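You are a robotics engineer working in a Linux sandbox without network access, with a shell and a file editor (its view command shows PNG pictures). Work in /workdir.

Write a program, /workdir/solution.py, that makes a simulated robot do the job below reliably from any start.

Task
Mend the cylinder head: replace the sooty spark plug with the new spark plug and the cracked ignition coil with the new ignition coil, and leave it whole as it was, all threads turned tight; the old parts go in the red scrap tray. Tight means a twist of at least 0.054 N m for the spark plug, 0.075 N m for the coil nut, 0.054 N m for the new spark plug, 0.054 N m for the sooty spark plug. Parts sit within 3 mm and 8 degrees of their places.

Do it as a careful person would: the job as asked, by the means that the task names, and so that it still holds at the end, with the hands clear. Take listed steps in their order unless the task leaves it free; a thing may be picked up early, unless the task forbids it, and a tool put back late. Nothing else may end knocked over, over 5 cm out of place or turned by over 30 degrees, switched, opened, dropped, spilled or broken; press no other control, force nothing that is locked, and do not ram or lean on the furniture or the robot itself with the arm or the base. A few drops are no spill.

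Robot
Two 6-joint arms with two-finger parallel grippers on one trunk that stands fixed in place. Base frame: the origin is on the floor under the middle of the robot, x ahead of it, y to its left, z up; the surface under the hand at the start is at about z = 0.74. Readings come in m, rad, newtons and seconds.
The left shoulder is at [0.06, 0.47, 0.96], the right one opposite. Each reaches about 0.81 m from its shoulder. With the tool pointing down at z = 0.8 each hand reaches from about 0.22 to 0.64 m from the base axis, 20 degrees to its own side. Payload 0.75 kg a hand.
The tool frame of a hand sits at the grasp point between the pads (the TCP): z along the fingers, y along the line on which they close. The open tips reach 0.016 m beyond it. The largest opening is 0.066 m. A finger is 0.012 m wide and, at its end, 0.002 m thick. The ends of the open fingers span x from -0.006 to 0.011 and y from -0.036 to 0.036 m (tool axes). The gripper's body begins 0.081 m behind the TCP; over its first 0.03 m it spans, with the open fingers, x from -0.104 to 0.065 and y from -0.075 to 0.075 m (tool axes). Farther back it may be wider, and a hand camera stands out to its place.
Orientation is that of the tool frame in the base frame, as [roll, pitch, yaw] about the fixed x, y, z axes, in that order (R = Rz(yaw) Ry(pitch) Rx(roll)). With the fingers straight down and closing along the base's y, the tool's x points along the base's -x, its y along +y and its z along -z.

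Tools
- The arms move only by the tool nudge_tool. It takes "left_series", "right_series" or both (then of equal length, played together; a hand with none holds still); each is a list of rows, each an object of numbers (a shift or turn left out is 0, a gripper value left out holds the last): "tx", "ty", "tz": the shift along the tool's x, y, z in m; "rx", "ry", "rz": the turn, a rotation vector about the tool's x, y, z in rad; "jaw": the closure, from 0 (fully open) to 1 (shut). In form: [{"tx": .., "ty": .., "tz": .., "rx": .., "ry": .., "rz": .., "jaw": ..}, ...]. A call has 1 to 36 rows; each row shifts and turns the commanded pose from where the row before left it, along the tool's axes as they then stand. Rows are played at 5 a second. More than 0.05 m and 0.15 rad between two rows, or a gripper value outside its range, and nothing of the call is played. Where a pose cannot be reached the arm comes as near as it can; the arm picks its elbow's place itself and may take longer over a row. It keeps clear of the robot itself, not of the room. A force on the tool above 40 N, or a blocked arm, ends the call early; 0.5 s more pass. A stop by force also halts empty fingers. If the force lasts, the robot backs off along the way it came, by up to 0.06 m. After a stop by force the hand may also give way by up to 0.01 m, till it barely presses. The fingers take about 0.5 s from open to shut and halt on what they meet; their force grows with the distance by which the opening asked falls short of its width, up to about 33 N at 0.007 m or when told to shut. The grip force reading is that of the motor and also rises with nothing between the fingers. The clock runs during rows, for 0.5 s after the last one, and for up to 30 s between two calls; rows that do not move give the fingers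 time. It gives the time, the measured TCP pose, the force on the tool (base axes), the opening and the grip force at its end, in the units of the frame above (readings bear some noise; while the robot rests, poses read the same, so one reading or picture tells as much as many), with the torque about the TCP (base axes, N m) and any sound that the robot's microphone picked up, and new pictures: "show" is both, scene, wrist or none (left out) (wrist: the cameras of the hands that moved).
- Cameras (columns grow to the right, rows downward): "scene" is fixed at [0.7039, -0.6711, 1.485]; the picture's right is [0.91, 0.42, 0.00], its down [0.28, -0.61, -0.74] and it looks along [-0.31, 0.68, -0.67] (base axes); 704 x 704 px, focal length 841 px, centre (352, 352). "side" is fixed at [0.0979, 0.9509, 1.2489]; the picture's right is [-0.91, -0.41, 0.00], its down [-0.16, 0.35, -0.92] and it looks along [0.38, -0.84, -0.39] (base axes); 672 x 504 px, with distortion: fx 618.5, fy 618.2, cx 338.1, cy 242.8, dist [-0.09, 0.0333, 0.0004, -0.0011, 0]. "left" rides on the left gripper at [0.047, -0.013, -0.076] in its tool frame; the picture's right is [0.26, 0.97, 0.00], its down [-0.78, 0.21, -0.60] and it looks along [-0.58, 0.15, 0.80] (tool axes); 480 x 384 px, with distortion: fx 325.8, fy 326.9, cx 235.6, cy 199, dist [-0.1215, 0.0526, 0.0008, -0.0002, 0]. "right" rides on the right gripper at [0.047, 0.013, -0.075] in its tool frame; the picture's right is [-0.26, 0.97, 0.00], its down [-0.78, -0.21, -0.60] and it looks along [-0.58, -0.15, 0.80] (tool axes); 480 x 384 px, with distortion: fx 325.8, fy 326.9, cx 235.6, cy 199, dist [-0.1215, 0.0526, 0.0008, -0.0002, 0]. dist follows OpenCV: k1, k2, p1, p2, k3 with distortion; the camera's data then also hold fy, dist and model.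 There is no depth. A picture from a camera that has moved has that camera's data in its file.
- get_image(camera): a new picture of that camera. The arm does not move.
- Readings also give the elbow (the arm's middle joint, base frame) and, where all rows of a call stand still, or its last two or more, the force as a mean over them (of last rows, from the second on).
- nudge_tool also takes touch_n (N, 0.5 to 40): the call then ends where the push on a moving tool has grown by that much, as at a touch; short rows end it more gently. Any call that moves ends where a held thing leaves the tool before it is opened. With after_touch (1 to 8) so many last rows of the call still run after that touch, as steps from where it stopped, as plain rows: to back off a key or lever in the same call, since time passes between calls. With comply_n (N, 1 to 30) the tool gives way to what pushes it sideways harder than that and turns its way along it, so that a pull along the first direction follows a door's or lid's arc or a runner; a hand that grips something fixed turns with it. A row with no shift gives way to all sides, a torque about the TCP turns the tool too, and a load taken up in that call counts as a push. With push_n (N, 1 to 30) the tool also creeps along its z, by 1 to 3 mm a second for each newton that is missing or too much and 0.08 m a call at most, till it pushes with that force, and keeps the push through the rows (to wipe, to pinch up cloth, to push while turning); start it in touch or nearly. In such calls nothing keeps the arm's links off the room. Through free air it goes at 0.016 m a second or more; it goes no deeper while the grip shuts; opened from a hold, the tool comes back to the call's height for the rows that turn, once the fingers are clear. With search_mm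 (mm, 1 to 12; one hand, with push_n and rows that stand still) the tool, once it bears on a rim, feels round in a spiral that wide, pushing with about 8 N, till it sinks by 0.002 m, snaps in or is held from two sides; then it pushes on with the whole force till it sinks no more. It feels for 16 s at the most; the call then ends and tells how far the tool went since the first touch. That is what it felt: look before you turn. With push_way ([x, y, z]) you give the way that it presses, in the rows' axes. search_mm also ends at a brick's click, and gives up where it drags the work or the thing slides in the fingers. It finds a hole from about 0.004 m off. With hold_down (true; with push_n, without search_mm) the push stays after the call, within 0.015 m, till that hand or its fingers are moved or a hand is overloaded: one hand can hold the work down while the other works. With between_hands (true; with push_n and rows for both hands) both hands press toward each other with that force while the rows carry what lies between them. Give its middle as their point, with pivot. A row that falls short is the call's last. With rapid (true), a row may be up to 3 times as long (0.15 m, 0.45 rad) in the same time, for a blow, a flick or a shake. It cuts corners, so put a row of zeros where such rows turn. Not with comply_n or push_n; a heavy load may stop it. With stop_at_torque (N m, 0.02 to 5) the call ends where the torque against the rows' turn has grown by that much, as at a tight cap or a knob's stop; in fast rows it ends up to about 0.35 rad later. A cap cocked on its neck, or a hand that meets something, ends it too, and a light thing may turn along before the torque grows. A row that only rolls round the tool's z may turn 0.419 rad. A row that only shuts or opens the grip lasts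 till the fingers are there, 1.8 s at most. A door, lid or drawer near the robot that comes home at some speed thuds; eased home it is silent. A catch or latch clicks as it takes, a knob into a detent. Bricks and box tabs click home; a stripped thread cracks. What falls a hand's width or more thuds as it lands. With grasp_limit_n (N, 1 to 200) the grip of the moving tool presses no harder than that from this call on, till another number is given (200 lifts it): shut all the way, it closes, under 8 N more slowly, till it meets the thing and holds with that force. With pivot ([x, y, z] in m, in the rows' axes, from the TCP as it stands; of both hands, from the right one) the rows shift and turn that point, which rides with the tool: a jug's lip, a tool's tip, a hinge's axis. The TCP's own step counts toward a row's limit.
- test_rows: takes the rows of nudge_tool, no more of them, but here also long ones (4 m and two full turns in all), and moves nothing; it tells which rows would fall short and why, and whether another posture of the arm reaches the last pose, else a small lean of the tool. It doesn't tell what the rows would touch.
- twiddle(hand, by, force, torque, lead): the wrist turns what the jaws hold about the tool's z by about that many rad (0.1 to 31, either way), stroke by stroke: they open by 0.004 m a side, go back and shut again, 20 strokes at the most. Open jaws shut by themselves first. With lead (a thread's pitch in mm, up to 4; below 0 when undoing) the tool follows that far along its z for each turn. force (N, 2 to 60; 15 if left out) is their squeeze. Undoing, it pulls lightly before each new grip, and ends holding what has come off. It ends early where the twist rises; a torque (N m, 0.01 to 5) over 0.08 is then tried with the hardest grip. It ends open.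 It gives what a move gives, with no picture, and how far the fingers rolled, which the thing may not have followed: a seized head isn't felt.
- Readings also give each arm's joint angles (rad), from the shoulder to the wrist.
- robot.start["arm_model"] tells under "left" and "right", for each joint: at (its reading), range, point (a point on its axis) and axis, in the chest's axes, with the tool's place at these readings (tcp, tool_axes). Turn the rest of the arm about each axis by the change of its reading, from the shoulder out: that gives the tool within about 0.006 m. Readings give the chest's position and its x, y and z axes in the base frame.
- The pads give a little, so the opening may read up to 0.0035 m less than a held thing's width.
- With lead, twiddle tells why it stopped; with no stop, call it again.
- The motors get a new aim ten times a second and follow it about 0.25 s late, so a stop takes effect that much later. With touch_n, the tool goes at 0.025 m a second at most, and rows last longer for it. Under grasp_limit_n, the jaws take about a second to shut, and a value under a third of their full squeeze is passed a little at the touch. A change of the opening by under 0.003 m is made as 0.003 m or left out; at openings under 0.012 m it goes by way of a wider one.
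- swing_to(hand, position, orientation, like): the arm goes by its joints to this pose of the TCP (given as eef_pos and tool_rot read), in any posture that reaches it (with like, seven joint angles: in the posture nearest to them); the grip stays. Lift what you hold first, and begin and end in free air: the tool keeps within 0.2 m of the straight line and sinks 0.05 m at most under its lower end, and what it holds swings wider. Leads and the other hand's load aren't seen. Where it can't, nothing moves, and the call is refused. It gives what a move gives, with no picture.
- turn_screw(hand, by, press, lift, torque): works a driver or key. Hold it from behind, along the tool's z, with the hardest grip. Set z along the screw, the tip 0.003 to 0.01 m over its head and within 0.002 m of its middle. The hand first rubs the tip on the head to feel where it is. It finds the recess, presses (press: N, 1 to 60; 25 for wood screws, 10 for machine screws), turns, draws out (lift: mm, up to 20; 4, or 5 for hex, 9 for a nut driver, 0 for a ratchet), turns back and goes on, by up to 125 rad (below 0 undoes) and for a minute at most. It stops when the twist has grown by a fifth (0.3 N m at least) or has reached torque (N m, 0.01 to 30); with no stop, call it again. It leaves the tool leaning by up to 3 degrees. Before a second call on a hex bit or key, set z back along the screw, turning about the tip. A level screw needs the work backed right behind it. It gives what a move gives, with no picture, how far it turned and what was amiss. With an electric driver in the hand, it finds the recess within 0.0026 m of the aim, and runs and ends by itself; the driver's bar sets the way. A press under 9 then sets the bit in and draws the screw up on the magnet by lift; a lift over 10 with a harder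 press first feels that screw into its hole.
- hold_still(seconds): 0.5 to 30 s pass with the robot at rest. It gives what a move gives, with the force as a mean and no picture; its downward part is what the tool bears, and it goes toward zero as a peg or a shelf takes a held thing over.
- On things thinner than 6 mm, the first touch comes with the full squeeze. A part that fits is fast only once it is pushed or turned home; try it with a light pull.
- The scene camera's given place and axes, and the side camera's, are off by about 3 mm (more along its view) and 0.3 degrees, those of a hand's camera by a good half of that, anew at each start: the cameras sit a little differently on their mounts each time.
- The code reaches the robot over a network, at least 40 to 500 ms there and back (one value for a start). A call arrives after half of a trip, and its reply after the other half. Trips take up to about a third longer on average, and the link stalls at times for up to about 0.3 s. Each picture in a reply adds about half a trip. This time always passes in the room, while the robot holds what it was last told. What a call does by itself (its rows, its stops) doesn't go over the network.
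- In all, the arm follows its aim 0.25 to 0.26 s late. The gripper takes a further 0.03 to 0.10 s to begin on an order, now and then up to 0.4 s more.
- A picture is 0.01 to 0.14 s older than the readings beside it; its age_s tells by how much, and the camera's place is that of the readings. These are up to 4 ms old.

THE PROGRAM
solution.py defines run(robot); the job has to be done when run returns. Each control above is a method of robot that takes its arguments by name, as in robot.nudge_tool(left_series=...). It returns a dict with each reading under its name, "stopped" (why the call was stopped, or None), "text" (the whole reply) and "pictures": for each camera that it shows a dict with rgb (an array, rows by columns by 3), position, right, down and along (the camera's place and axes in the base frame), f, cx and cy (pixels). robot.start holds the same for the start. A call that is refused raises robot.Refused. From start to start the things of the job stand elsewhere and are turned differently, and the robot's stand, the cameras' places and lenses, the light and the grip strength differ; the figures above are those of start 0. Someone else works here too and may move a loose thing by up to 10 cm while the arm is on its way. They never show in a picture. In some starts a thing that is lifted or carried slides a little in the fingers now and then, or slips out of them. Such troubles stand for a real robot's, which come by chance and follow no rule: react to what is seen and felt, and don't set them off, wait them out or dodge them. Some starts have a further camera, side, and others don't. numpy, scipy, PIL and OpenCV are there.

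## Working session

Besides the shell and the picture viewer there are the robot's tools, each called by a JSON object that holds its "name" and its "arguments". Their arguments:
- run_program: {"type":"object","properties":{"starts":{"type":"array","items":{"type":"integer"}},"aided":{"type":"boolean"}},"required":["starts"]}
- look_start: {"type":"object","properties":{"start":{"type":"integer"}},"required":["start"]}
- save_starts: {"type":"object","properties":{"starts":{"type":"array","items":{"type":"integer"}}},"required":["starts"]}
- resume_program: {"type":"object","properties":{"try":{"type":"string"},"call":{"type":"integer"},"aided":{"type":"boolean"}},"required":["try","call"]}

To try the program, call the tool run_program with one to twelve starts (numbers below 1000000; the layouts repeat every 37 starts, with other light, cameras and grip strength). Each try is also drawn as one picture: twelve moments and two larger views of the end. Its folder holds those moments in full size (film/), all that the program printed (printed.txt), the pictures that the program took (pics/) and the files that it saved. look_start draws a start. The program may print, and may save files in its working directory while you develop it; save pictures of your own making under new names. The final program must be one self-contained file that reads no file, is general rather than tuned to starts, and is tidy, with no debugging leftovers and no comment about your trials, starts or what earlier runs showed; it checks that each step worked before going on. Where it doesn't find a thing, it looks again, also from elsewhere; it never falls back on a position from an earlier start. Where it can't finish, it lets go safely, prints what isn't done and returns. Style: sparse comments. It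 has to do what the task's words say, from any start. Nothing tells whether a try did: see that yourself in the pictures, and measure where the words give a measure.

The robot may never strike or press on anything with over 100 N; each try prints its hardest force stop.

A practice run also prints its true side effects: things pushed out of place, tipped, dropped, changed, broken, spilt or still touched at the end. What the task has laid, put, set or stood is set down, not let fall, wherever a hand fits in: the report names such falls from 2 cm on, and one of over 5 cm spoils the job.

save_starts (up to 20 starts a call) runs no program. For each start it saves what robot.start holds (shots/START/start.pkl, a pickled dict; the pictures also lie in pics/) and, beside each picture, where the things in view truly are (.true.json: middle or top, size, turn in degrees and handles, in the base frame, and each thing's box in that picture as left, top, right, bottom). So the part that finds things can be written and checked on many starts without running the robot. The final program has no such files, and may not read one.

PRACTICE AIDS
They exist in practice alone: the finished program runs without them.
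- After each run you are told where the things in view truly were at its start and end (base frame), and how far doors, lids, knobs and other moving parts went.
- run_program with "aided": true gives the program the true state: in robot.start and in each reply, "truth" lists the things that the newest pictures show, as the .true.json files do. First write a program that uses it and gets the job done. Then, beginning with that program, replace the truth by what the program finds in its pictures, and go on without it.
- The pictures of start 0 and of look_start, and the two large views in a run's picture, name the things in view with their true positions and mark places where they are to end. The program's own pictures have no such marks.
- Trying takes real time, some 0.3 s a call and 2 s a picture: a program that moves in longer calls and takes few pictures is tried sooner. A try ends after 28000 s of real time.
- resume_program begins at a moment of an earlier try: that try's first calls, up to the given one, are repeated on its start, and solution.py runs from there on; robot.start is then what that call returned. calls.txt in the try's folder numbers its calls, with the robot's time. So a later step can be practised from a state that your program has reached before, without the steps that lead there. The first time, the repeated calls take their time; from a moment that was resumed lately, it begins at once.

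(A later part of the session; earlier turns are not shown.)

```bash
cd /workdir; ls; wc -l src/*.py; cat src/a_vision.py
```

```text
__pycache__
dev
pics
runs
shots
solution.py
src
start0
  324 src/a_vision.py
  139 src/b_models.py
  424 src/c_arm.py
  200 src/d_survey.py
  188 src/e_search.py
  256 src/f_handling.py
  241 src/g_job.py
 1772 total
import collections
import copy
import functools
import itertools

import cv2
import numpy as np
from scipy.linalg import block_diag
from scipy.spatial import ConvexHull
from scipy.spatial.transform import Rotation

MM = 1e-3
DEG = np.pi / 180
X, Y, Z = np.eye(3)
BENCH = (150, 152, 155)


def frame(at=(0, 0, 0), turn=(0, 0, 0)):
    T = np.eye(4)
    T[:3, :3] = Rotation.from_rotvec(turn).as_matrix() if np.ndim(turn) == 1 else turn
    T[:3, 3] = at
    return T


def inv(T):
    return frame(-T[:3, :3].T @ T[:3, 3], T[:3, :3].T)


def apply(T, points):
    return np.asarray(points) @ T[:3, :3].T + T[:3, 3]


def rotvec(T):
    return Rotation.from_matrix(T[:3, :3]).as_rotvec()


def twist(T):
    return np.r_[T[:3, 3], rotvec(T)]


def length(v):
    return np.linalg.norm(v, axis=-1)


def unit(v):
    return v / (length(v)[..., None] + 1e-12)


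class Shape:
    """A rigid thing made of convex solids, each given as (points in mm, colour, weight of its edges)."""

    def __init__(self, solids):
        self.points = np.vstack([s[0] for s in solids]) * MM
        self.colour = np.array([s[1] for s in solids], float)
        self.weight = np.array([s[2] for s in solids], float)
        self.planes, centres, radii, ends, faces, owner = [], [], [], [], [], []
        first = 0
        for index, solid in enumerate(solids):
            points = np.asarray(solid[0]) * MM
            hull = ConvexHull(points)
            eq = hull.equations
            self.planes.append(np.unique(eq.round(6), axis=0))
            centres.append((points.min(0) + points.max(0)) / 2)
            radii.append(length(points - centres[-1]).max())
            for k in range(3):
                other = hull.neighbors[:, k]
                keep = (other > np.arange(len(eq))) & ((eq[:, :3] * eq[other, :3]).sum(1) < 0.99999)
                ends.append(np.delete(hull.simplices, k, 1)[keep] + first)
                faces.append(np.stack([eq[keep], eq[other[keep]]], 1))
                owner.append(np.full(keep.sum(), index))
            first += len(points)
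        self.centres, self.radii = np.array(centres), np.array(radii)
        self.middle = (self.points.min(0) + self.points.max(0)) / 2
        self.ends, self.faces, self.owner = np.vstack(ends), np.vstack(faces), np.concatenate(owner)

    def cast(self, eye, rays):
        """Distance, solid and face normal where each ray first meets the shape."""
        depth = np.full(len(rays), np.inf)
        solid = np.full(len(rays), -1)
        normal = np.zeros((len(rays), 3))
        offset = self.centres - eye
        near = (offset ** 2).sum(1) - (rays @ offset.T) ** 2 < self.radii ** 2
        for index in np.flatnonzero(near.any(0)):
            rows = np.flatnonzero(near[:, index])
            planes = self.planes[index]
            slope = rays[rows] @ planes[:, :3].T
            t = -(planes[:, :3] @ eye + planes[:, 3]) / np.where(np.abs(slope) < 1e-12, 1e-12, slope)
            entries = np.where(slope <= -1e-12, t, -np.inf)
            enter, leave = entries.max(1), np.where(slope > -1e-12, t, np.inf).min(1)
            hit = (enter < leave) & (enter > 0) & (enter < depth[rows])
            depth[rows[hit]], solid[rows[hit]] = enter[hit], index
            normal[rows[hit]] = planes[entries[hit].argmax(1), :3]
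        return depth, solid, normal

    def distance(self, points):
        """About how far points lie from the shape, below zero inside it."""
        return np.min([(points @ planes[:, :3].T + planes[:, 3]).max(1) for planes in self.planes], axis=0)


class View:
    """A picture with its lens, the camera's pose, and the known things as (shape, pose)."""

    def __init__(self, picture, pose, things):
        self.rgb, self.pose, self.eye, self.things = picture["rgb"], pose, pose[:3, 3], things
        self.smooth = cv2.GaussianBlur(self.rgb.astype(np.float32), (0, 0), 0.7)
        self.focal = np.array([picture["f"], picture.get("fy", picture["f"])], float)
        self.centre = np.array([picture["cx"], picture["cy"]], float)
        self.dist = np.array(picture.get("dist", np.zeros(5)), float)
        self.size = np.array(self.rgb.shape[1::-1])
        self.mix, self.gradient = np.eye(3), None

    def white(self):
        rgb = self.smooth.reshape(-1, 3)
        grey = rgb[(np.ptp(rgb, axis=1) < 0.3 * rgb.max(1)) & (rgb.mean(1) > np.percentile(rgb.mean(1), 50))]
        return np.median(grey, axis=0) if len(grey) else np.full(3, 128, np.float32)

    def hues(self):
        """Hue in degrees, saturation and brightness against the bench, with the colour cast taken out."""
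        hsv = cv2.cvtColor(self.smooth / self.white(), cv2.COLOR_RGB2HSV)
        return (hsv[..., 0] + 180) % 360 - 180, hsv[..., 1], hsv[..., 2]

    def coarse(self, place, size):
        """A copy in which a thing of this size spans few pixels, and colour counts more than shadow."""
        view, white = copy.copy(self), self.white()
        scale = min(95 * length(place - self.eye) / (size * self.focal[0]), 1)
        view.size = (scale * self.size).round().astype(int)
        scale = view.size / self.size
        view.focal, view.centre = scale * self.focal, scale * (self.centre + 0.5) - 0.5
        view.mix, view.gradient = 2.5 * np.eye(3) - 0.5, None
        small = cv2.resize(self.rgb * (white.mean() / white), tuple(view.size), interpolation=cv2.INTER_AREA)
        view.smooth = cv2.GaussianBlur(small @ view.mix, (0, 0), 0.7).astype(np.float32)
        return view

    def distort(self, xy):
        k1, k2, p1, p2, k3 = self.dist
        x, y = xy[..., 0], xy[..., 1]
        r = x * x + y * y
        gain = 1 + r * (k1 + r * (k2 + r * k3))
        return np.stack([x * gain + 2 * p1 * x * y + p2 * (r + 2 * x * x),
                         y * gain + p1 * (r + 2 * y * y) + 2 * p2 * x * y], -1)

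    def pixel(self, points):
        points = (points - self.eye) @ self.pose[:3, :3]
        xy = np.clip(points[..., :2] / np.maximum(points[..., 2:], 1e-3), -3, 3)
        return self.distort(xy) * self.focal + self.centre

    def ray(self, pixels):
        goal = (np.asarray(pixels) - self.centre) / self.focal
        xy = goal
        for _ in range(6):
            xy = xy + goal - self.distort(xy)
        return unit(np.concatenate([xy, np.ones_like(xy[..., :1])], -1)) @ self.pose[:3, :3].T

    def on_plane(self, pixels, height):
        rays = self.ray(pixels)
        return self.eye + rays * ((height - self.eye[2]) / np.minimum(rays[..., 2], -0.05))[..., None]

    def shows(self, points, margin=3):
        pixels = self.pixel(points)
        return ((points - self.eye) @ self.pose[:3, 2] > 0.02) & ((pixels >= margin) & (pixels <= self.size - 1 - margin)).all(-1)

    def sample(self, pixels):
        grid = pixels.astype(np.float32)
        return cv2.remap(self.smooth, grid[..., 0], grid[..., 1], cv2.INTER_LINEAR, borderMode=cv2.BORDER_REPLICATE)

    def render(self, things, pixels):
        """Distance, thing, solid and rough colour that the models give at these pixels."""
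        rays = self.ray(pixels)
        depth = np.full(len(rays), np.inf)
        thing, solid = np.full((2, len(rays)), -1)
        colour = np.tile(np.array(BENCH, float), (len(rays), 1))
        for index, (shape, pose) in enumerate(things):
            d, s, normal = shape.cast(apply(inv(pose), self.eye), rays @ pose[:3, :3])
            hit = d < depth
            depth[hit], thing[hit], solid[hit] = d[hit], index, s[hit]
            light = 0.65 + 0.35 * np.clip(normal[hit] @ pose[2, :3], -0.3, 1)
            colour[hit] = shape.colour[s[hit]] * light[:, None]
        return depth, thing, solid, colour @ self.mix


class Outline:
    """Points on the edges of a shape that should show in a view, with the change of colour across each."""

    def __init__(self, view, shape, pose, spacing=3.0):
        self.view, self.shape = view, shape
        eye = apply(inv(pose), view.eye)
        front = shape.faces[..., :3] @ eye + shape.faces[..., 3] > 0
        sharp = (shape.faces[:, 0, :3] * shape.faces[:, 1, :3]).sum(1) < 0.4
        edge = np.flatnonzero(((front[:, 0] != front[:, 1]) | (front.all(1) & sharp)) & (shape.weight[shape.owner] > 0))
        a, b = shape.points[shape.ends[edge]].transpose(1, 0, 2)
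        span = np.r_[0, np.cumsum(length(unit(a - eye) - unit(b - eye)) * view.focal[0] + 1e-9)]
        marks = np.arange(spacing / 2, span[-1], spacing)
        k = np.searchsorted(span, marks) - 1
        self.edge, self.tangent = edge[k], unit(b - a)[k]
        self.point = a[k] + ((marks - span[k]) / (span[k + 1] - span[k]))[:, None] * (b - a)[k]
        self.keep(view.shows(apply(pose, self.point)))
        pixel, normal = self.project(pose)
        sides = [view.render([(shape, pose), *view.things], pixel + side * normal) for side in (-1.5, 1.5)]
        owner = shape.owner[self.edge]
        distance = length(self.point - eye)
        own = [(s[1] == 0) & (s[2] == owner) for s in sides]
        clear = [o | (s[0] > distance - 0.004) for o, s in zip(own, sides)]
        self.change = (sides[1][3] - sides[0][3]) / (sides[1][3] + sides[0][3] + 40).mean(1)[:, None]
        seen = (own[0] | own[1]) & clear[0] & clear[1] & (length(self.change) > 0.1)
        for side in (-5, 5):
            seen &= view.render(view.things, pixel + side * normal)[0] > distance - 0.01
        self.change = self.change[seen]
        self.keep(seen)
        self.weight = shape.weight[shape.owner[self.edge]]

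    def keep(self, mask):
        self.edge, self.point, self.tangent = self.edge[mask], self.point[mask], self.tangent[mask]

    def project(self, pose):
        pixel = self.view.pixel(apply(pose, self.point))
        along = unit(self.view.pixel(apply(pose, self.point + 1e-4 * self.tangent)) - pixel)
        return pixel, along[:, ::-1] * [1, -1]

    def response(self, pixel, normal, offsets):
        """How well the picture shows the expected edge at each offset along the normal, from -1 to 1."""
        at = pixel[:, None] + offsets[None, :, None] * normal[:, None]
        along = 0.8 * normal[:, None, ::-1] * [1, -1]
        low, high = (self.view.sample(at + s * normal[:, None] + along) + self.view.sample(at + s * normal[:, None] - along)
                     for s in (-0.75, 0.75))
        step = ((high - low) * unit(self.change)[:, None]).sum(2)
        level = (high + low).mean((1, 2)) + 80
        return step / level[:, None] / np.sqrt(length(self.change))[:, None]

    def match(self, pose, reach):
        """Offsets to the nearest clear edge, how clear it is, and the offsets' derivatives by a twist of the pose."""
        pixel, normal = self.project(pose)
        offsets = np.arange(-reach - 0.5, reach + 0.75, 0.5)
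        r = self.response(pixel, normal, offsets)
        peak = (r[:, 1:-1] >= r[:, :-2]) & (r[:, 1:-1] > r[:, 2:])
        liking = np.where(peak, np.tanh(r[:, 1:-1] / 0.2) / (1 + (offsets[1:-1] / (0.7 * reach)) ** 2), 0)
        rows, k = np.arange(len(r)), liking.argmax(1) + 1
        before, top, after = r[rows, k - 1], r[rows, k], r[rows, k + 1]
        offset = offsets[k] + 0.25 * np.clip((before - after) / np.minimum(before - 2 * top + after, -1e-9), -1, 1)
        strength = np.clip((top - 0.02) / 0.08, 0, 1) * (liking.max(1) > 0)
        moves = np.concatenate([np.broadcast_to(np.eye(3), (len(r), 3, 3)), np.cross(np.eye(3), self.point[:, None])], 1)
        shifted = self.view.pixel(apply(pose, self.point[:, None] + 1e-6 * moves))
        slope = ((shifted - pixel[:, None]) * normal[:, None]).sum(2) / 1e-6
        return offset, strength, slope

    def scores(self, pose, reach):
        """How well the outline meets the picture's edges for each shift in steps of two pixels."""
        view = self.view
        if view.gradient is None:
            soft = cv2.GaussianBlur(view.smooth, (0, 0), 1.0)
            both = np.stack([cv2.Sobel(soft, cv2.CV_32F, *d) for d in ((1, 0), (0, 1))], -1)
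            view.gradient = both.reshape(*soft.shape[:2], 6) / (0.6 * soft.mean(2) + 24)[..., None]
            view.gradient = np.pad(view.gradient, ((64, 64), (64, 64), (0, 0)))
        pixel, normal = self.project(pose)
        wanted = (unit(self.change)[:, :, None] * normal[:, None]).reshape(-1, 6).astype(np.float32)
        span = 2 * reach + 1
        return sum(weight * np.tanh(view.gradient[y:y + span:2, x:x + span:2] @ want)
                   for (x, y), want, weight in zip(pixel.round().astype(int) + 64 - reach, wanted, self.weight / self.weight.sum()))

    def best_shift(self, pose, reach):
        """The pose, swung about the camera to where the outline meets the picture's edges best, and its score."""
        scores, middle, eye = self.scores(pose, reach), self.project(pose)[0].mean(0), self.view.eye
        shift = np.array(np.unravel_index(scores.argmax(), scores.shape)[::-1]) * 2 - reach
        return frame(eye, np.cross(*self.view.ray(np.array([middle, middle + shift])))) @ frame(-eye) @ pose, scores.max()


class Fit:
    """The pose of a shape in some views, from a prior pose and the covariance of a twist about it.
    Its quality is the share of the edges that were found; with bold, they count by their contrast."""

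    def __init__(self, views, shape, prior, cov, search=0, reach=5, start=None, bold=False):
        pose = prior if start is None else start
        self.pose, self.cov, self.quality, self.count = pose, cov, 0.0, 0
        info = np.linalg.inv(cov)
        if search:
            outline = Outline(views[0], shape, pose)
            pose = outline.best_shift(pose, search)[0] if len(outline.point) >= 12 else pose
        for turn, width in enumerate(np.geomspace(reach, 1.5, 9).round(1).clip(1.5).tolist() + [1.5] * 3):
            if turn in (0, 3, 7):
                self.outlines = [Outline(view, shape, pose) for view in views]
                if min(len(outline.point) for outline in self.outlines) < 12:
                    return
            matches = [(*outline.match(pose, round(2 * width) / 2), outline.weight, length(outline.change)) for outline in self.outlines]
            offset, strength, slope, trust, contrast = map(np.concatenate, zip(*matches))
            weight = strength * trust / (1 + (offset / (0.35 * width)) ** 2) / (0.5 * width) ** 2
            hessian = slope.T @ (slope * weight[:, None]) + info
            step = np.linalg.solve(hessian, slope.T @ (weight * offset) - info @ twist(inv(prior) @ pose))
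            pose = pose @ frame(step[:3], step[3:])
        self.pose, self.cov, self.count = pose, np.linalg.inv(hessian), len(offset)
        self.quality = np.average((strength > 0.3) & (np.abs(offset) < 0.9), weights=trust * (contrast if bold else 1))


def likeness(view, shape, pose):
    """From 0 to 1, how far the colours of a picture differ from those of the known things in the way that a shape would make them."""
    corners = view.pixel(apply(pose, shape.points))
    grid = np.stack(np.meshgrid(*[np.arange(low - 8, high + 8, 2) for low, high in zip(corners.min(0), corners.max(0))]), -1)
    seen, pixels = view.sample(grid).reshape(-1, 3), grid.reshape(-1, 2)
    depth, _, _, without = view.render(view.things, pixels)
    front, _, _, colour = view.render([(shape, pose)], pixels)
    own = front < depth
    if not own.any():
        return 0.0
    seen = seen * np.median(without[~own].mean(1) / seen[~own].mean(1).clip(5))
    change = (colour - without)[own]
    share = ((seen - without)[own] * change).sum(1) / (length(change) ** 2 + 1)
    return np.average(np.clip(share / 0.6, 0, 1), weights=length(change) + 1)


def spread(shift, turn):
    """Covariance of a twist from its deviations in mm and degrees."""
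    return np.diag(np.r_[np.broadcast_to(shift, 3) * MM, np.broadcast_to(turn, 3) * DEG] ** 2)


def hinged(pose, pivot, cov):
    """Covariance of a pose's twist from that of a pivot which carries it."""
    T = inv(pose) @ pivot
    lever = np.block([[T[:3, :3], np.cross(T[:3, 3], T[:3, :3].T).T], [np.zeros((3, 3)), T[:3, :3]]])
    return lever @ cov @ lever.T


def blobs(mask, least):
    """Pixel lists of a mask's patches, the largest first."""
    count, labels, stats, _ = cv2.connectedComponentsWithStats(mask.astype(np.uint8))
    order = 1 + np.argsort(-stats[1:, cv2.CC_STAT_AREA])
    return [np.argwhere(labels == k)[:, ::-1].astype(float) for k in order if stats[k, cv2.CC_STAT_AREA] >= least]
```

```bash
cd /workdir; cat src/b_models.py src/c_arm.py
```

```text
def ring(x, y, z, radius, sides=20, phase=0):
    angle = phase * DEG + np.arange(sides) * 2 * np.pi / sides
    return np.c_[x + radius * np.cos(angle), y + radius * np.sin(angle), np.full(sides, z)]


def lathe(x, y, profile, sides=20, phase=0):
    return np.vstack([ring(x, y, z, radius, sides, phase) for z, radius in profile])


def rod(x, y, z0, z1, radius, sides=20, phase=0):
    return lathe(x, y, [(z0, radius), (z1, radius)], sides, phase)


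def box(x0, x1, y0, y1, z0, z1):
    return np.array(list(itertools.product((x0, x1), (y0, y1), (z0, z1))), float)


def slab(x0, x1, y0, y1, z0, z1, radius, fillet=0):
    """A box with round upright corners and a fillet round its top."""
    levels = [(z0, 0), (z1 - fillet, 0)]
    if fillet:
        levels += [(z1 - 0.5 * fillet, 0.134 * fillet), (z1 - 0.134 * fillet, 0.5 * fillet), (z1, 0.98 * fillet)]
    corners = [(x1 - radius, y1 - radius), (x0 + radius, y1 - radius), (x0 + radius, y0 + radius), (x1 - radius, y0 + radius)]
    return np.vstack([ring(x, y, z, radius - inset, 12, 90 * k)[:4] for z, inset in levels for k, (x, y) in enumerate(corners)])


def placed(solids, pose):
    return [(apply(pose, points * MM) / MM, colour, weight) for points, colour, weight in solids]


# The work frame has its origin on the bench under the faulty plug, x towards the valve cover and y along the head.
ALLOY, BRASS, BLACK, BROWN = (175, 175, 172), (190, 165, 80), (45, 45, 48), (160, 90, 55)
EAR_ANGLE = np.arctan2(-22, -31)
EAR = np.array([38, 0, -23]) * MM
PLUG_SEAT = frame((0, 0, 58 * MM))
COIL_SEAT = frame((0, 0, 164 * MM), EAR_ANGLE * Z)
NUT_SEAT = COIL_SEAT @ frame(EAR)
STUD_TOP = 148 * MM
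PLUG_IN_BLOCK = frame((0, 36.3 * MM, 5 * MM))
COIL_IN_BLOCK = frame((0, -28 * MM, 72 * MM), EAR_ANGLE * Z)
BLOCK_HALF, TRAY_HALF = np.array([30, 65]) * MM, np.array([75, 100]) * MM
TRAY_FLOOR, TRAY_RIM = 4 * MM, 30 * MM
LEVELS = np.array([0, 3.5, 28, 68.2, 72.7, 113.5]) * MM
FINGERTIP = 15.6 * MM
HAND_BOXES = [(-29, 29, -75, 75, -105, -81), (-106, -30, -26, 26, -140, -92), (25, 66, -24, 24, -98, -72), (-42, 42, -36, 36, -260, -100)]


def coil_solids(new=True):
    """Origin in the middle of the top, the ear along x."""
    colour = BLACK if new else BROWN
    return [(slab(-17.7, 17.7, -15.1, 15.1, -27.3, 0, 3, 3), colour, 1),
            (np.vstack([rod(38, 0, -27, -23, 10), box(16, 17, -10, 10, -27, -23)]), colour, 1),
            (rod(38, 0, -27.2, -22.8, 7.1), (170, 170, 175), 1),
            (slab(-31.2, -16, -9.6, 9.6, -18, -7.6, 1.5), (85, 88, 97), 1),
            (lathe(0, 0, [(-66.3, 11.2), (-27, 10)]), (35, 35, 38) if new else (75, 58, 46), 1)]


def nut_solids(sides=6):
    """Origin in the middle of the flange's underside. More sides stand for a nut whose turn is not known."""
    return [(lathe(0, 0, [(0, 8.5), (1.4, 8.5), (2.8, 6.4)]), BRASS, 1),
            (rod(0, 0, 2, 10.4, 7.1 if sides == 6 else 6.7, sides), BRASS, 1 if sides == 6 else 0.3),
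            (rod(0, 0, 5, 10.5, 4.7), (95, 80, 35), 1)]


def plug_solids(new=True):
    """Origin at the tip."""
    tip, steel, china = ((130,) * 3, (140,) * 3, (225, 225, 220)) if new else ((30, 28, 26), (115, 70, 35), (195, 175, 140))
    pieces = [(0, 3, 2, tip, 0), (2.5, 12, 5.6, tip, 0.4), (12, 22.5, 7.2, steel, 0.4), (22, 30.5, 7.6, steel, 0.2), (30, 32.3, 6.2, steel, 0.4),
              (63, 69, 2.9, china if new else steel, 0), (69, 70.8, 3, (60, 60, 60), 0), (70, 71.6, 2.15, steel, 2)]
    insulator = (lathe(0, 0, [(32, 5.3), (49, 5.3), (63.3, 4.75)], 16), china, 1)
    return [insulator] + [(rod(0, 0, z0, z1, radius, 16), colour, weight) for z0, z1, radius, colour, weight in pieces]


def head_solids():
    """The head with the two sound cylinders fitted and the faulty one bare."""
    solids = [(slab(-48.6, 95, -52.7, 216.7, 46, 68.2, 7.8), ALLOY, 0.5),
              (slab(-46, 92, -50, 214, 5, 60, 4), ALLOY, 0),
              (box(-51.2, 96.8, -59.5, 223.5, 0, 9.2), ALLOY, 0.3),
              (slab(28.7, 91, -52.1, 216.1, 68, 72.7, 2.2), BLACK, 1),
              (slab(39, 85.4, -43.4, 207.4, 72, 113.5, 7.8, 7.8), BLACK, 0.7),
              (rod(63.6, 180.9, 113, 120.2, 20.1), (235, 150, 20), 0.3),
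              (rod(0, 0, 66, 70, 6.2), (25, 25, 25), 0)]
    for y in (-23.2, 187.2):
        solids += [(box(x, x + 30, y - 17.9, y + 17.9, 0, 3.5), (55, 85, 140), 1) for x in (-80.1, 94)]
        solids += [(rod(-67.8, y, 3, 8.3, 5.3), (190, 190, 200), 0.2)]
    for y in (-41, 41, 123, 205):
        solids += [(rod(4.5, y, 68, 74.1, 7.6, 6, 28), (105, 107, 120), 0.4), (rod(33.8, y, 72, 77.6, 4.2, 6), (130, 115, 55), 0.7)]
    for y in (0, 82, 164):
        shift = frame((0, y * MM, 0))
        px, py, _ = apply(shift, NUT_SEAT[:3, 3]) / MM
        solids += [(lathe(px, py, [(68.2, 12), (74.3, 7.7)]), (160, 160, 157), 1),
                   (lathe(px, py, [(68, 7.7), (137, 8)]), ALLOY, 1),
                   (rod(px, py, 137, STUD_TOP / MM, 3, 12), (170, 172, 180), 0),
                   (slab(-13.8, 13.8, -19.2, 19.2, 0, 1, 10.4)[:, ::-1] + (-48.8, y, 33.2), (35, 35, 35), 0.7)]
        if y:
            solids += placed(coil_solids(), shift @ COIL_SEAT) + placed(nut_solids(20), shift @ NUT_SEAT)
            solids += [(rod(0, y, 68, 100, 7.4), (150, 150, 155), 0)]
    return solids


def block_solids():
    return [(slab(-30.2, 30.2, -65.4, 65.4, 0, 28, 4.3, 0.8), (200, 155, 95), 1),
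            (rod(0, 36.3, 20, 28.1, 9), (70, 45, 20), 0.5), (rod(0, -28, 20, 28.1, 12.6), (70, 45, 20), 0.3)]


def tray_solids():
    boxes = [(-72, 72, -97, 97, 0, 4), (-75, 75, -100, -95, 0, 30), (-75, 75, 95, 100, 0, 30), (-75, -70, -100, 100, 0, 30), (70, 75, -100, 100, 0, 30)]
    return [(box(*sides), (200, 75, 75), 1) for sides in boxes]


def stand_solids():
    """What the robot stands on, in the base frame."""
    return [(box(-300, 175, -800, 800, 600, 835), BLACK, 0)]


def finger_solids(gap):
    """Both fingers in the tool frame."""
    tip = np.array([(8.9, -0.1, 15.6), (-1.4, -0.1, 15.6), (8.4, 2.2, 15.6), (-1.4, 2.2, 15.6)])
    root = np.array([(24.6, 5.5, -40), (-21.4, 5.5, -40), (19.5, 26.4, -40), (-21.4, 26.4, -40)])
    parts = [(np.vstack([tip, root]), 1), (np.vstack([root, 1.25 * root - 0.25 * tip]), 0),
             (rod(16.6, -53.2, 7.3, 25.1, 12.4)[:, [0, 2, 1]], 0.3), (box(-25, 22, 7.3, 25.1, -85, -54), 0)]
    return [((points + (0, gap / MM / 2, 0)) * (1, side, 1), (25, 25, 25), weight) for side in (-1, 1) for points, weight in parts]


def hand_solids(gap):
    """The fingers, their rail, two camera mounts and the wrist, in the tool frame."""
    return finger_solids(gap) + [(box(*sides), BLACK, 0) for sides in HAND_BOXES]


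@functools.lru_cache(maxsize=32)
def hand_points(gap):
    """Points all over the hand."""
    blades = [solid[0] for solid in finger_solids(gap)[::4]]
    points = [blade[:4] + share * (blade[4:] - blade[:4]) for blade in blades for share in np.linspace(0, 1.3, 19)]
    for sides, counts in zip(HAND_BOXES, ((5, 12, 2), (7, 5, 2), (4, 4, 2), (3, 3, 6))):
        points += itertools.product(*[np.linspace(*ends, count) for ends, count in zip(np.reshape(sides, (3, 2)), counts)])
    return np.vstack(points) * MM


class Trouble(Exception):
    """A step that could not be done."""


def downward(at, yaw=0.0, lean=(0, 0, 0)):
    """Tool pose with the fingers down and the hand camera towards the robot at yaw 0, then leant by a rotation vector."""
    return frame(at, (frame(turn=lean) @ frame(turn=yaw * Z))[:3, :3] @ np.diag([-1.0, 1, -1]))


def between(a, b, share):
    step = frame(turn=share * rotvec(inv(a) @ b))
    return frame(a[:3, 3] + share * (b[:3, 3] - a[:3, 3]), (a @ step)[:3, :3])


def raised(pose, height):
    return frame(height * Z) @ pose


def backed(pose, distance):
    return pose @ frame(-distance * Z)


def tilt(pose):
    return np.arccos(np.clip(pose[2, 2], -1, 1))


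def lowest(pose, points):
    return apply(pose, points)[:, 2].min()


def outside(points, low, high):
    """Distance of points from a box, below zero inside it."""
    beyond = np.maximum(np.array(low) - points, points - np.array(high))
    return length(beyond.clip(0)) + beyond.max(-1).clip(max=0)


def heading(pose):
    return np.arctan2(pose[1, 0], pose[0, 0])


def headed(pose, yaw):
    return pose @ frame(turn=(yaw - heading(pose)) * Z)


class Arm:
    """One arm. Its poses are true ones in the work frame, from the readings and what its camera has shown."""

    STRAY = spread(0.4, 0.12)
    OPEN = 0.066
    USUAL = np.array([0.9, 0.2, 1.35, 0, 1.6, 0])
    STIFFNESS = np.array([60, 165, 125, 20, 55, 10])
    SCATTER = np.array([1, 3, 3, 1.5, 2, 1.5]) * 1e-3

    def __init__(self, robot, side):
        self.robot, self.side = robot, side
        start = robot.start
        model = start["arm_model"][side]
        self.joints = [k for k, (low, high) in enumerate(model["range"]) if high > low]
        chest = frame(start["chest position"], np.transpose(start["chest axes"]))
        self.zero, self.limits = (np.array(model[key])[self.joints] for key in ("at", "range"))
        self.pivots = apply(chest, model["point"])[self.joints]
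        self.axes = unit(np.array(model["axis"])[self.joints] @ chest[:3, :3].T)
        self.home = chest @ frame(model["tcp"], Rotation.from_matrix(np.transpose(model["tool_axes"])).as_matrix())
        self.held = self.other = None
        self.read(start)
        # Friction leaves each joint in a band about its command: the band's middle, and its width against the usual one.
        self.aim, self.band = self.q, np.tile([0.0, 1.0], (6, 1))
        self.band_cov = np.array([np.diag([2 * scatter, 0.3]) ** 2 for scatter in self.SCATTER])
        self.base = np.eye(4)
        picture = start["pictures"][side]
        axes = Rotation.from_matrix(np.transpose([picture[key] for key in ("right", "down", "along")])).as_matrix()
        self.nominal_mount = inv(self.reading) @ frame(picture["position"], axes)
        # Errors of the joints' zeros, the base in the work frame, the camera's mount and the pose of the moment.
        self.errors = np.zeros(24)
        self.cov = block_diag(np.diag(np.array([25, 8, 8, 50, 25, 45]) ** 2 * 1e-6),
                              spread((20, 20, 5), (0.3, 0.3, 4)), spread(2, 0.25), self.STRAY)

    def forward(self, q):
        pose, axes, pivots = np.eye(4), [], []
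        for turn, axis, pivot in zip(Rotation.from_rotvec(self.axes * (q - self.zero)[:, None]).as_matrix(), self.axes, self.pivots):
            axes.append(pose[:3, :3] @ axis)
            pivots.append(apply(pose, pivot))
            pose = pose @ frame(pivot - turn @ pivot, turn)
        pose = pose @ self.home
        return pose, np.vstack([np.cross(axes, pose[:3, 3] - pivots).T, np.transpose(axes)])

    def inverse(self, goal, q):
        scale = np.array([1, 1, 1, 0.2, 0.2, 0.2])
        for _ in range(60):
            pose, jacobian = self.forward(q)
            miss = scale * np.r_[goal[:3, 3] - pose[:3, 3], rotvec(goal @ inv(pose))]
            if length(miss) < 2e-6:
                return q
            jacobian = jacobian * scale[:, None]
            step = np.linalg.solve(jacobian.T @ jacobian + 1e-5 * np.eye(6), jacobian.T @ miss)
            q = np.clip(q + step * min(1, 0.3 / np.abs(step).max()), *self.limits.T)
        return None

    def read(self, reply):
        self.reply = reply
        self.reading = frame(reply[self.side + "_eef_pos"], Rotation.from_euler("xyz", reply[self.side + "_tool_rot"]).as_matrix())
        q = np.array(reply[self.side + "_joint angles"])[self.joints]
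        exact = self.inverse(self.reading, q)
        self.q = q if exact is None else exact
        self.gap = reply[self.side + "_finger_gap"]
        self.force = np.array(reply.get(self.side + "_mean force", reply[self.side + "_wrist_force"]))

    def pose_at(self, q, errors):
        return frame(errors[6:9], errors[9:12]) @ self.base @ self.forward(q + errors[:6])[0] @ frame(errors[18:21], errors[21:])

    def mount_at(self, errors):
        return frame(errors[12:15], errors[15:18]) @ self.nominal_mount

    @property
    def pose(self):
        return self.pose_at(self.q, self.errors)

    @property
    def camera(self):
        return self.pose @ self.mount_at(self.errors)

    def solve(self, goal, q=None):
        """Joint readings that put the tool at a pose, or None where it is out of easy reach."""
        e = self.errors
        q = self.inverse(inv(frame(e[6:9], e[9:12]) @ self.base) @ goal @ inv(frame(e[18:21], e[21:])), (self.q if q is None else q) + e[:6])
        if q is None:
            return None
        q = q - e[:6]
        room = np.array([0.05, 0.05, 0.2, 0.05, 0.05, 0.05])
        return q if ((q > self.limits[:, 0] + room) & (q < self.limits[:, 1] - room)).all() else None

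    def posture(self, goal):
        """The arm's usual joint angles for a pose, or None where there are none or the wrist would be nearly straight."""
        q = self.solve(goal, self.USUAL)
        return q if q is not None and q[4] > 0.25 and abs(q[3]) < 1.7 and abs(q[5]) < 2.85 else None

    def reaches(self, *goals):
        """Whether the arm can take these poses, and come to the last of them from the height at which it travels."""
        return all(self.posture(goal) is not None for goal in (*goals, raised(goals[-1], max(0.25 - goals[-1][2, 3], 0))))

    def learn(self, pose_of, view, shape, least=0.45, **options):
        """Fit a shape whose pose in the camera's frame depends on the errors, and refine them by it."""
        prior = pose_of(self.errors)
        slope = np.array([twist(inv(prior) @ pose_of(self.errors + 1e-6 * e)) for e in np.eye(24)]).T / 1e-6
        cov = slope @ self.cov @ slope.T + spread(0.05, 0.02)
        fit = Fit([view], shape, view.pose @ prior, cov, **options)
        if fit.quality >= least:
            gain = self.cov @ slope.T @ np.linalg.inv(cov)
            for _ in range(3):
                self.errors = self.errors + gain @ twist(inv(view.pose @ pose_of(self.errors)) @ fit.pose)
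            self.cov = self.cov - gain @ (cov - fit.cov) @ gain.T
        return fit

    def send(self, rows, aim, **options):
        """Play rows that take the joints' commands to these angles. False if stopped early."""
        before = self.pose
        try:
            reply = self.robot.nudge_tool(**{self.side + "_series": rows}, **options)
        except self.robot.Refused as refusal:
            raise Trouble("a move was refused: %s" % refusal)
        self.read(reply)
        self.other.read(reply)
        free = not reply["stopped"] and "out of reach" not in reply["text"]
        self.aim = aim if free else self.q
        moved = twist(inv(before) @ self.pose)
        way = length(moved[:3]) + 0.1 * length(moved[3:5]) + 0.02 * abs(moved[5])
        self.band_cov[:, 0, 0] += self.SCATTER ** 2 * (min(0.05 + way / 0.1, 2) + 2 * (not free))
        fade = np.r_[np.ones(18), np.full(6, 0.97 * np.exp(-way / 0.06))]
        self.errors = self.errors * fade
        self.cov = self.cov * np.outer(fade, fade)
        self.cov[18:, 18:] += (1 - fade[-1] ** 2) * self.STRAY
        for arm in (self, self.other):
            if arm.held and arm.gap < 0.002:
                raise Trouble("the %s slipped out of the fingers" % arm.give_up("lost").name)
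        return free

    def play(self, q):
        """By how much friction usually keeps each joint behind its command. It grows with the load."""
        lever = np.abs(self.forward(q)[1][2]).clip(0.1)
        return np.array([1.5, 32 * lever[1], 28 * lever[2], 2.5, 4.3, 3]) * 1e-3

    def lead(self, q, way):
        return self.band[:, 0] + way * self.band[:, 1] * self.play(q)

    def opening(self, gap):
        return {"jaw": float(np.clip(1 - gap / self.OPEN, 0, 1))}

    @staticmethod
    def roll(angle, pace=0.415):
        marks = np.r_[np.arange(0, abs(angle), pace), abs(angle)]
        return [{"rz": float(step)} for step in np.sign(angle) * np.diff(marks)]

    def spin(self, rows, **options):
        """Rows that only roll the hand and work the jaws. False if stopped early."""
        return self.send(rows, self.aim + sum(row.get("rz", 0) for row in rows) * np.eye(6)[5], **options)

    def jaw(self, gap, **options):
        self.spin([self.opening(gap)], **options)

    def path(self, goals, pace, swing=False):
        """Joint angles for each row through these poses, on straight lines or by the joints, slowing at both ends."""
        path, pose = [self.q], self.pose
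        for goal in goals:
            change = twist(inv(pose) @ goal)
            first, last = path[-1], self.posture(goal) if swing else path[-1]
            if last is None:
                return None
            count = max(length(change[:3]) / pace, length(change[3:5]) / 0.09, abs(change[5]) / 0.1, np.abs(last - first).max() / 0.08)
            for share in np.linspace(0, 1, int(count) + 2)[1:]:
                share -= 0.04 * np.sin(2 * np.pi * share)
                path.append(first + share * (last - first) if swing else self.solve(between(pose, goal, share), path[-1]))
                if path[-1] is None or np.abs(path[-1] - path[-2]).max() > 0.4:
                    return None
            pose = goal
        return path

    def command(self, aims, gap=None, **options):
        poses = [self.forward(q)[0] for q in [self.aim, *aims]]
        steps = [twist(inv(a) @ b) for a, b in zip(poses, poses[1:])]
        rows = [{key: float(v) for key, v in zip(("tx", "ty", "tz", "rx", "ry", "rz"), step) if abs(v) > 1e-9} for step in steps]
        if gap is not None:
            rows[0].update(self.opening(gap))
        rapid = any(length(step[:3]) > 0.049 or length(step[3:]) > 0.149 for step in steps)
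        return self.send(rows, aims[-1], rapid=bool(rapid), **options)

    def follow(self, path, feel=False, **options):
        """Go through these joint angles, leading each joint by its play. In free air it ends with the commands centred."""
        way, aims = np.zeros(6), []
        for a, b in zip(path, path[1:]):
            way = np.clip(way + (b - a) / 0.001, -1, 1)
            aims.append(b + self.lead(b, way))
        if feel:
            return self.command(aims + [aims[-1]] * 3, **options)
        if not self.command(aims + [aims[-1]] * 2 + [path[-1] + self.lead(path[-1], 0)], **options):
            return False
        for k in np.flatnonzero(np.abs(way) == 1) if length(self.force) < 7 else ():
            slope = np.array([1, way[k] * self.play(self.q)[k]])
            variance = slope @ self.band_cov[k] @ slope + self.SCATTER[k] ** 2
            gain = self.band_cov[k] @ slope / variance
            self.band[k] += gain * np.clip(path[-1][k] - self.q[k], -3 * variance ** 0.5, 3 * variance ** 0.5)
            self.band_cov[k] -= np.outer(gain, gain) * variance
        return True

    def move(self, *goals, pace=0.03, swing=False, show="none", **options):
        """Go through these poses. False if stopped early."""
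        path = self.path(goals, pace, swing)
        if path is None:
            raise Trouble("a pose is out of reach")
        while len(path) > 34:
            if not self.follow(path[:25], **options):
                return False
            path = [self.q] + path[25:]
        return self.follow(path, show=show, **options)

    def miss(self, goal):
        return np.r_[goal[:3, 3] - self.pose[:3, 3], rotvec(goal @ inv(self.pose))]

    def trim(self, goal, across=0.7, along=1.3, ahead=0.0):
        """Bring a point ahead of the TCP within so many mm of its goal, sparing the joints with much play."""
        limits = np.array([across * MM, across * MM, along * MM, 1.4 * DEG, 1.4 * DEG, DEG])
        wanted = goal @ frame(ahead * Z)

        def miss(q):
            pose = self.pose_at(q, self.errors) @ frame(ahead * Z)
            return np.r_[wanted[:3, 3] - pose[:3, 3], rotvec(wanted @ inv(pose))] / limits

        for _ in range(6):
            now = miss(self.q)
            if np.abs(now).max() < 1:
                return
            slope = np.array([now - miss(self.q + 1e-5 * e) for e in np.eye(6)]).T / 1e-5
            for spared in ([1, 2], [1], [2], []):
                joints = np.delete(np.eye(6), spared, 0)
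                step = np.linalg.lstsq(slope @ joints.T, now, rcond=None)[0] @ joints
                if np.abs(now - slope @ step).max() < 0.85:
                    break
            if not self.follow([self.q, self.q + step * min(1, 0.12 / np.abs(step).max())]) or length(self.force) > 9:
                return

    def lower(self, goal, early=0.0, late=0.012):
        """Feel down for a rest in short steps. Returns how far above the pose the tool bears on it, or None."""
        for height in np.arange(early - 0.004, -late - 0.001, -0.003):
            free = self.move(raised(goal, height), pace=0.004, feel=True)
            above = -self.miss(goal)[2]
            if not free or self.force[2] > 8 or (self.force[2] > 5 and above > height + 0.0015):
                return above
        return None

    def press(self, force):
        """Push straight down with about this force, on what the tool touches."""
        torque = -force * self.forward(self.q)[1][2]
        aim = self.q + self.lead(self.q, np.clip(torque / 0.5, -1, 1)) + torque / self.STIFFNESS
        return self.command([(self.aim + aim) / 2] + [aim] * 4)

    def ease(self):
        self.command([self.q + self.lead(self.q, 0)])

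    def torque(self):
        """The torque with which the hand turns its load clockwise."""
        return self.reply[self.side + "_ft_torque"][2]

    def fingers(self):
        return Shape(finger_solids(self.gap)), self.pose

    def bare_view(self, things=()):
        if self.side not in self.reply.get("pictures", {}):
            self.reply = dict(self.reply, pictures=self.robot.get_image(camera=self.side)["pictures"])
        return View(self.reply["pictures"][self.side], self.camera, things)

    def view(self, things=()):
        """What the camera shows now, knowing of the fingers, what they hold, and these things."""
        held = [(self.held.shape, self.pose @ self.held.pose)] if self.held else []
        return self.bare_view([self.fingers(), *held, *things])

    def see_held(self, things=()):
        """Fit the held part, which may have slid down or swung between the pads."""
        part, hand, pads = self.held, self.pose, frame(0.012 * Z)
        cov = hinged(part.pose, pads, spread((0.6, 0.3, 2.5), (0.3, 1, 0.5)))
        view = self.bare_view([self.fingers(), *things])
        slips = [raised(hand, -slide * MM) for slide in (0, -3, 3, 6, 9, 12, 15)]
        slips += [hand @ pads @ frame(turn=swing * DEG * Y) @ inv(pads) for swing in (5, -5, 10, -10, 17, -17)]
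        before, score = part.pose, 0.45
        for handicap, slip in zip([0] + [0.06] * len(slips), slips):
            fit = Fit([view], part.shape, slip @ before, cov, reach=6)
            if fit.quality - handicap > score:
                part.pose, score = inv(hand) @ fit.pose, fit.quality - handicap
            if score > 0.66:
                break

    def footprint(self, mask, dark, half, height, known=None):
        """The likeliest pose of an oblong of one colour on the bench and the share of it that shows; a known pose is favoured."""
        cell, view = 0.003, self.view()
        xs, ys = (view.eye[k] + np.arange(-150, 151) * cell for k in (0, 1))
        cells = np.stack([*np.meshgrid(xs, ys), np.full((301, 301), height)], -1)
        pixels = np.where(unit(cells - view.eye) @ view.pose[:3, 2:3] > 0.7, view.pixel(cells), -9).astype(np.float32)
        votes = cv2.remap(np.where(mask, 1, np.where(dark, 0, -1)).astype(np.float32), pixels[..., 0], pixels[..., 1], cv2.INTER_LINEAR)

        def stamp(places):
            beyond = outside(places, -half, half)
            return (np.where(beyond < 0, 1, np.where(beyond < 5 * cell, -1, 0)) * cell ** 2 / (4 * half.prod())).astype(np.float32)

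        reach = int(length(half) / cell) + 6
        grid = np.stack(np.meshgrid(*[np.arange(-reach, reach + 1) * cell] * 2), -1)
        best, share = known, -1 if known is None else 1.25 * (votes * stamp(apply(inv(known), cells)[..., :2])).sum()
        for yaw in np.arange(-90, 90, 5) * DEG:
            score = cv2.filter2D(votes, -1, stamp(grid @ frame(turn=yaw * Z)[:2, :2]), borderType=cv2.BORDER_CONSTANT)
            row, column = np.unravel_index(score.argmax(), score.shape)
            if score.max() > share:
                best, share = frame((xs[column], ys[row], 0), yaw * Z), score.max()
        return best, share

    def go(self, *goals, **options):
        if not self.move(*goals, **options):
            raise Trouble("the arm was stopped on its way: %s" % self.reply["stopped"])

    def travel(self, goal, **options):
        """Go to a pose over everything on the bench."""
        pose, body = self.pose, hand_points(self.gap)
        if self.held:
            body = np.vstack([body, apply(self.held.pose, self.held.shape.points)])
        steps = [between(pose, goal, share) for share in np.linspace(0, 1, 20)]
        swept = np.vstack([apply(step, body) - step[2, 3] * Z for step in steps])
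        over_head = outside(swept[:, :2], (-0.05, -0.05), (0.095, 0.22)) < 0.05
        height = (np.where(over_head, 0.178, 0.09) - swept[:, 2]).max()
        goals = [raised(p, height - p[2, 3]) for p in (pose, goal) if p[2, 3] < height - 0.003] + [goal]
        path = self.path(goals, 0.03)
        if path is None or path[-1][4] < 0:
            start, end = (raised(p, max(0.19 - swept[:, 2].min() - p[2, 3], 0)) for p in (pose, goal))
            self.go(start)
            self.go(end, swing=True)
            goals = [goal]
        self.go(*goals, **options)

    def grips(self, width):
        return -0.0035 < self.gap - width < 0.004

    def hold(self, part):
        self.held, part.pose, part.place = part, inv(self.pose) @ part.pose, "hand"

    def take(self, part, width):
        """Shut the fingers on a part; True where something of its width is between them."""
        self.jaw(0)
        if self.grips(width):
            self.hold(part)
        return self.held is part

    def give_up(self, place):
        part, self.held = self.held, None
        part.pose, part.place = self.pose @ part.pose, place
        return part

    def release(self, place):
        self.give_up(place)
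        self.ease()
        self.jaw(self.gap + 0.016)

    def back_off(self):
        """Draw the hand back from whatever it may touch."""
        if not self.held:
            self.jaw(max(self.gap + 0.008, 0.016))
        for goal in (raised(self.pose, 0.04), backed(self.pose, 0.04))[::1 if self.held else -1]:
            if self.path([goal], 0.01):
                return self.go(goal, pace=0.01)

    def calibrate(self):
        """Find how the camera sits on the hand from the fingers' outline at three openings, beginning with each in turn."""
        errors, cov = self.errors, self.cov
        for _ in range(3):
            looks, results = [], []
            for gap in (0.024, 0.045, self.OPEN):
                self.jaw(gap, show="wrist")
                looks.append((self.bare_view(), self.fingers()[0]))
            for first, reach in itertools.product(range(3), (8, 14)):
                self.errors, self.cov = errors, cov
                fits = [self.learn(lambda e: inv(self.mount_at(e)), *look, least=0.7, **{"search": 24, "reach": reach} if self.errors is errors else {})
                        for look in looks[first:] + looks[:first]]
                results.append((np.mean([fit.quality for fit in fits]), self.errors, self.cov))
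            quality, self.errors, self.cov = max(results, key=lambda result: result[0])
            if quality > 0.82:
                return
            self.spin(self.roll(0.9 if self.q[5] < 1 else -1.8))
        raise Trouble("the %s camera does not show the fingers clearly" % self.side)
```

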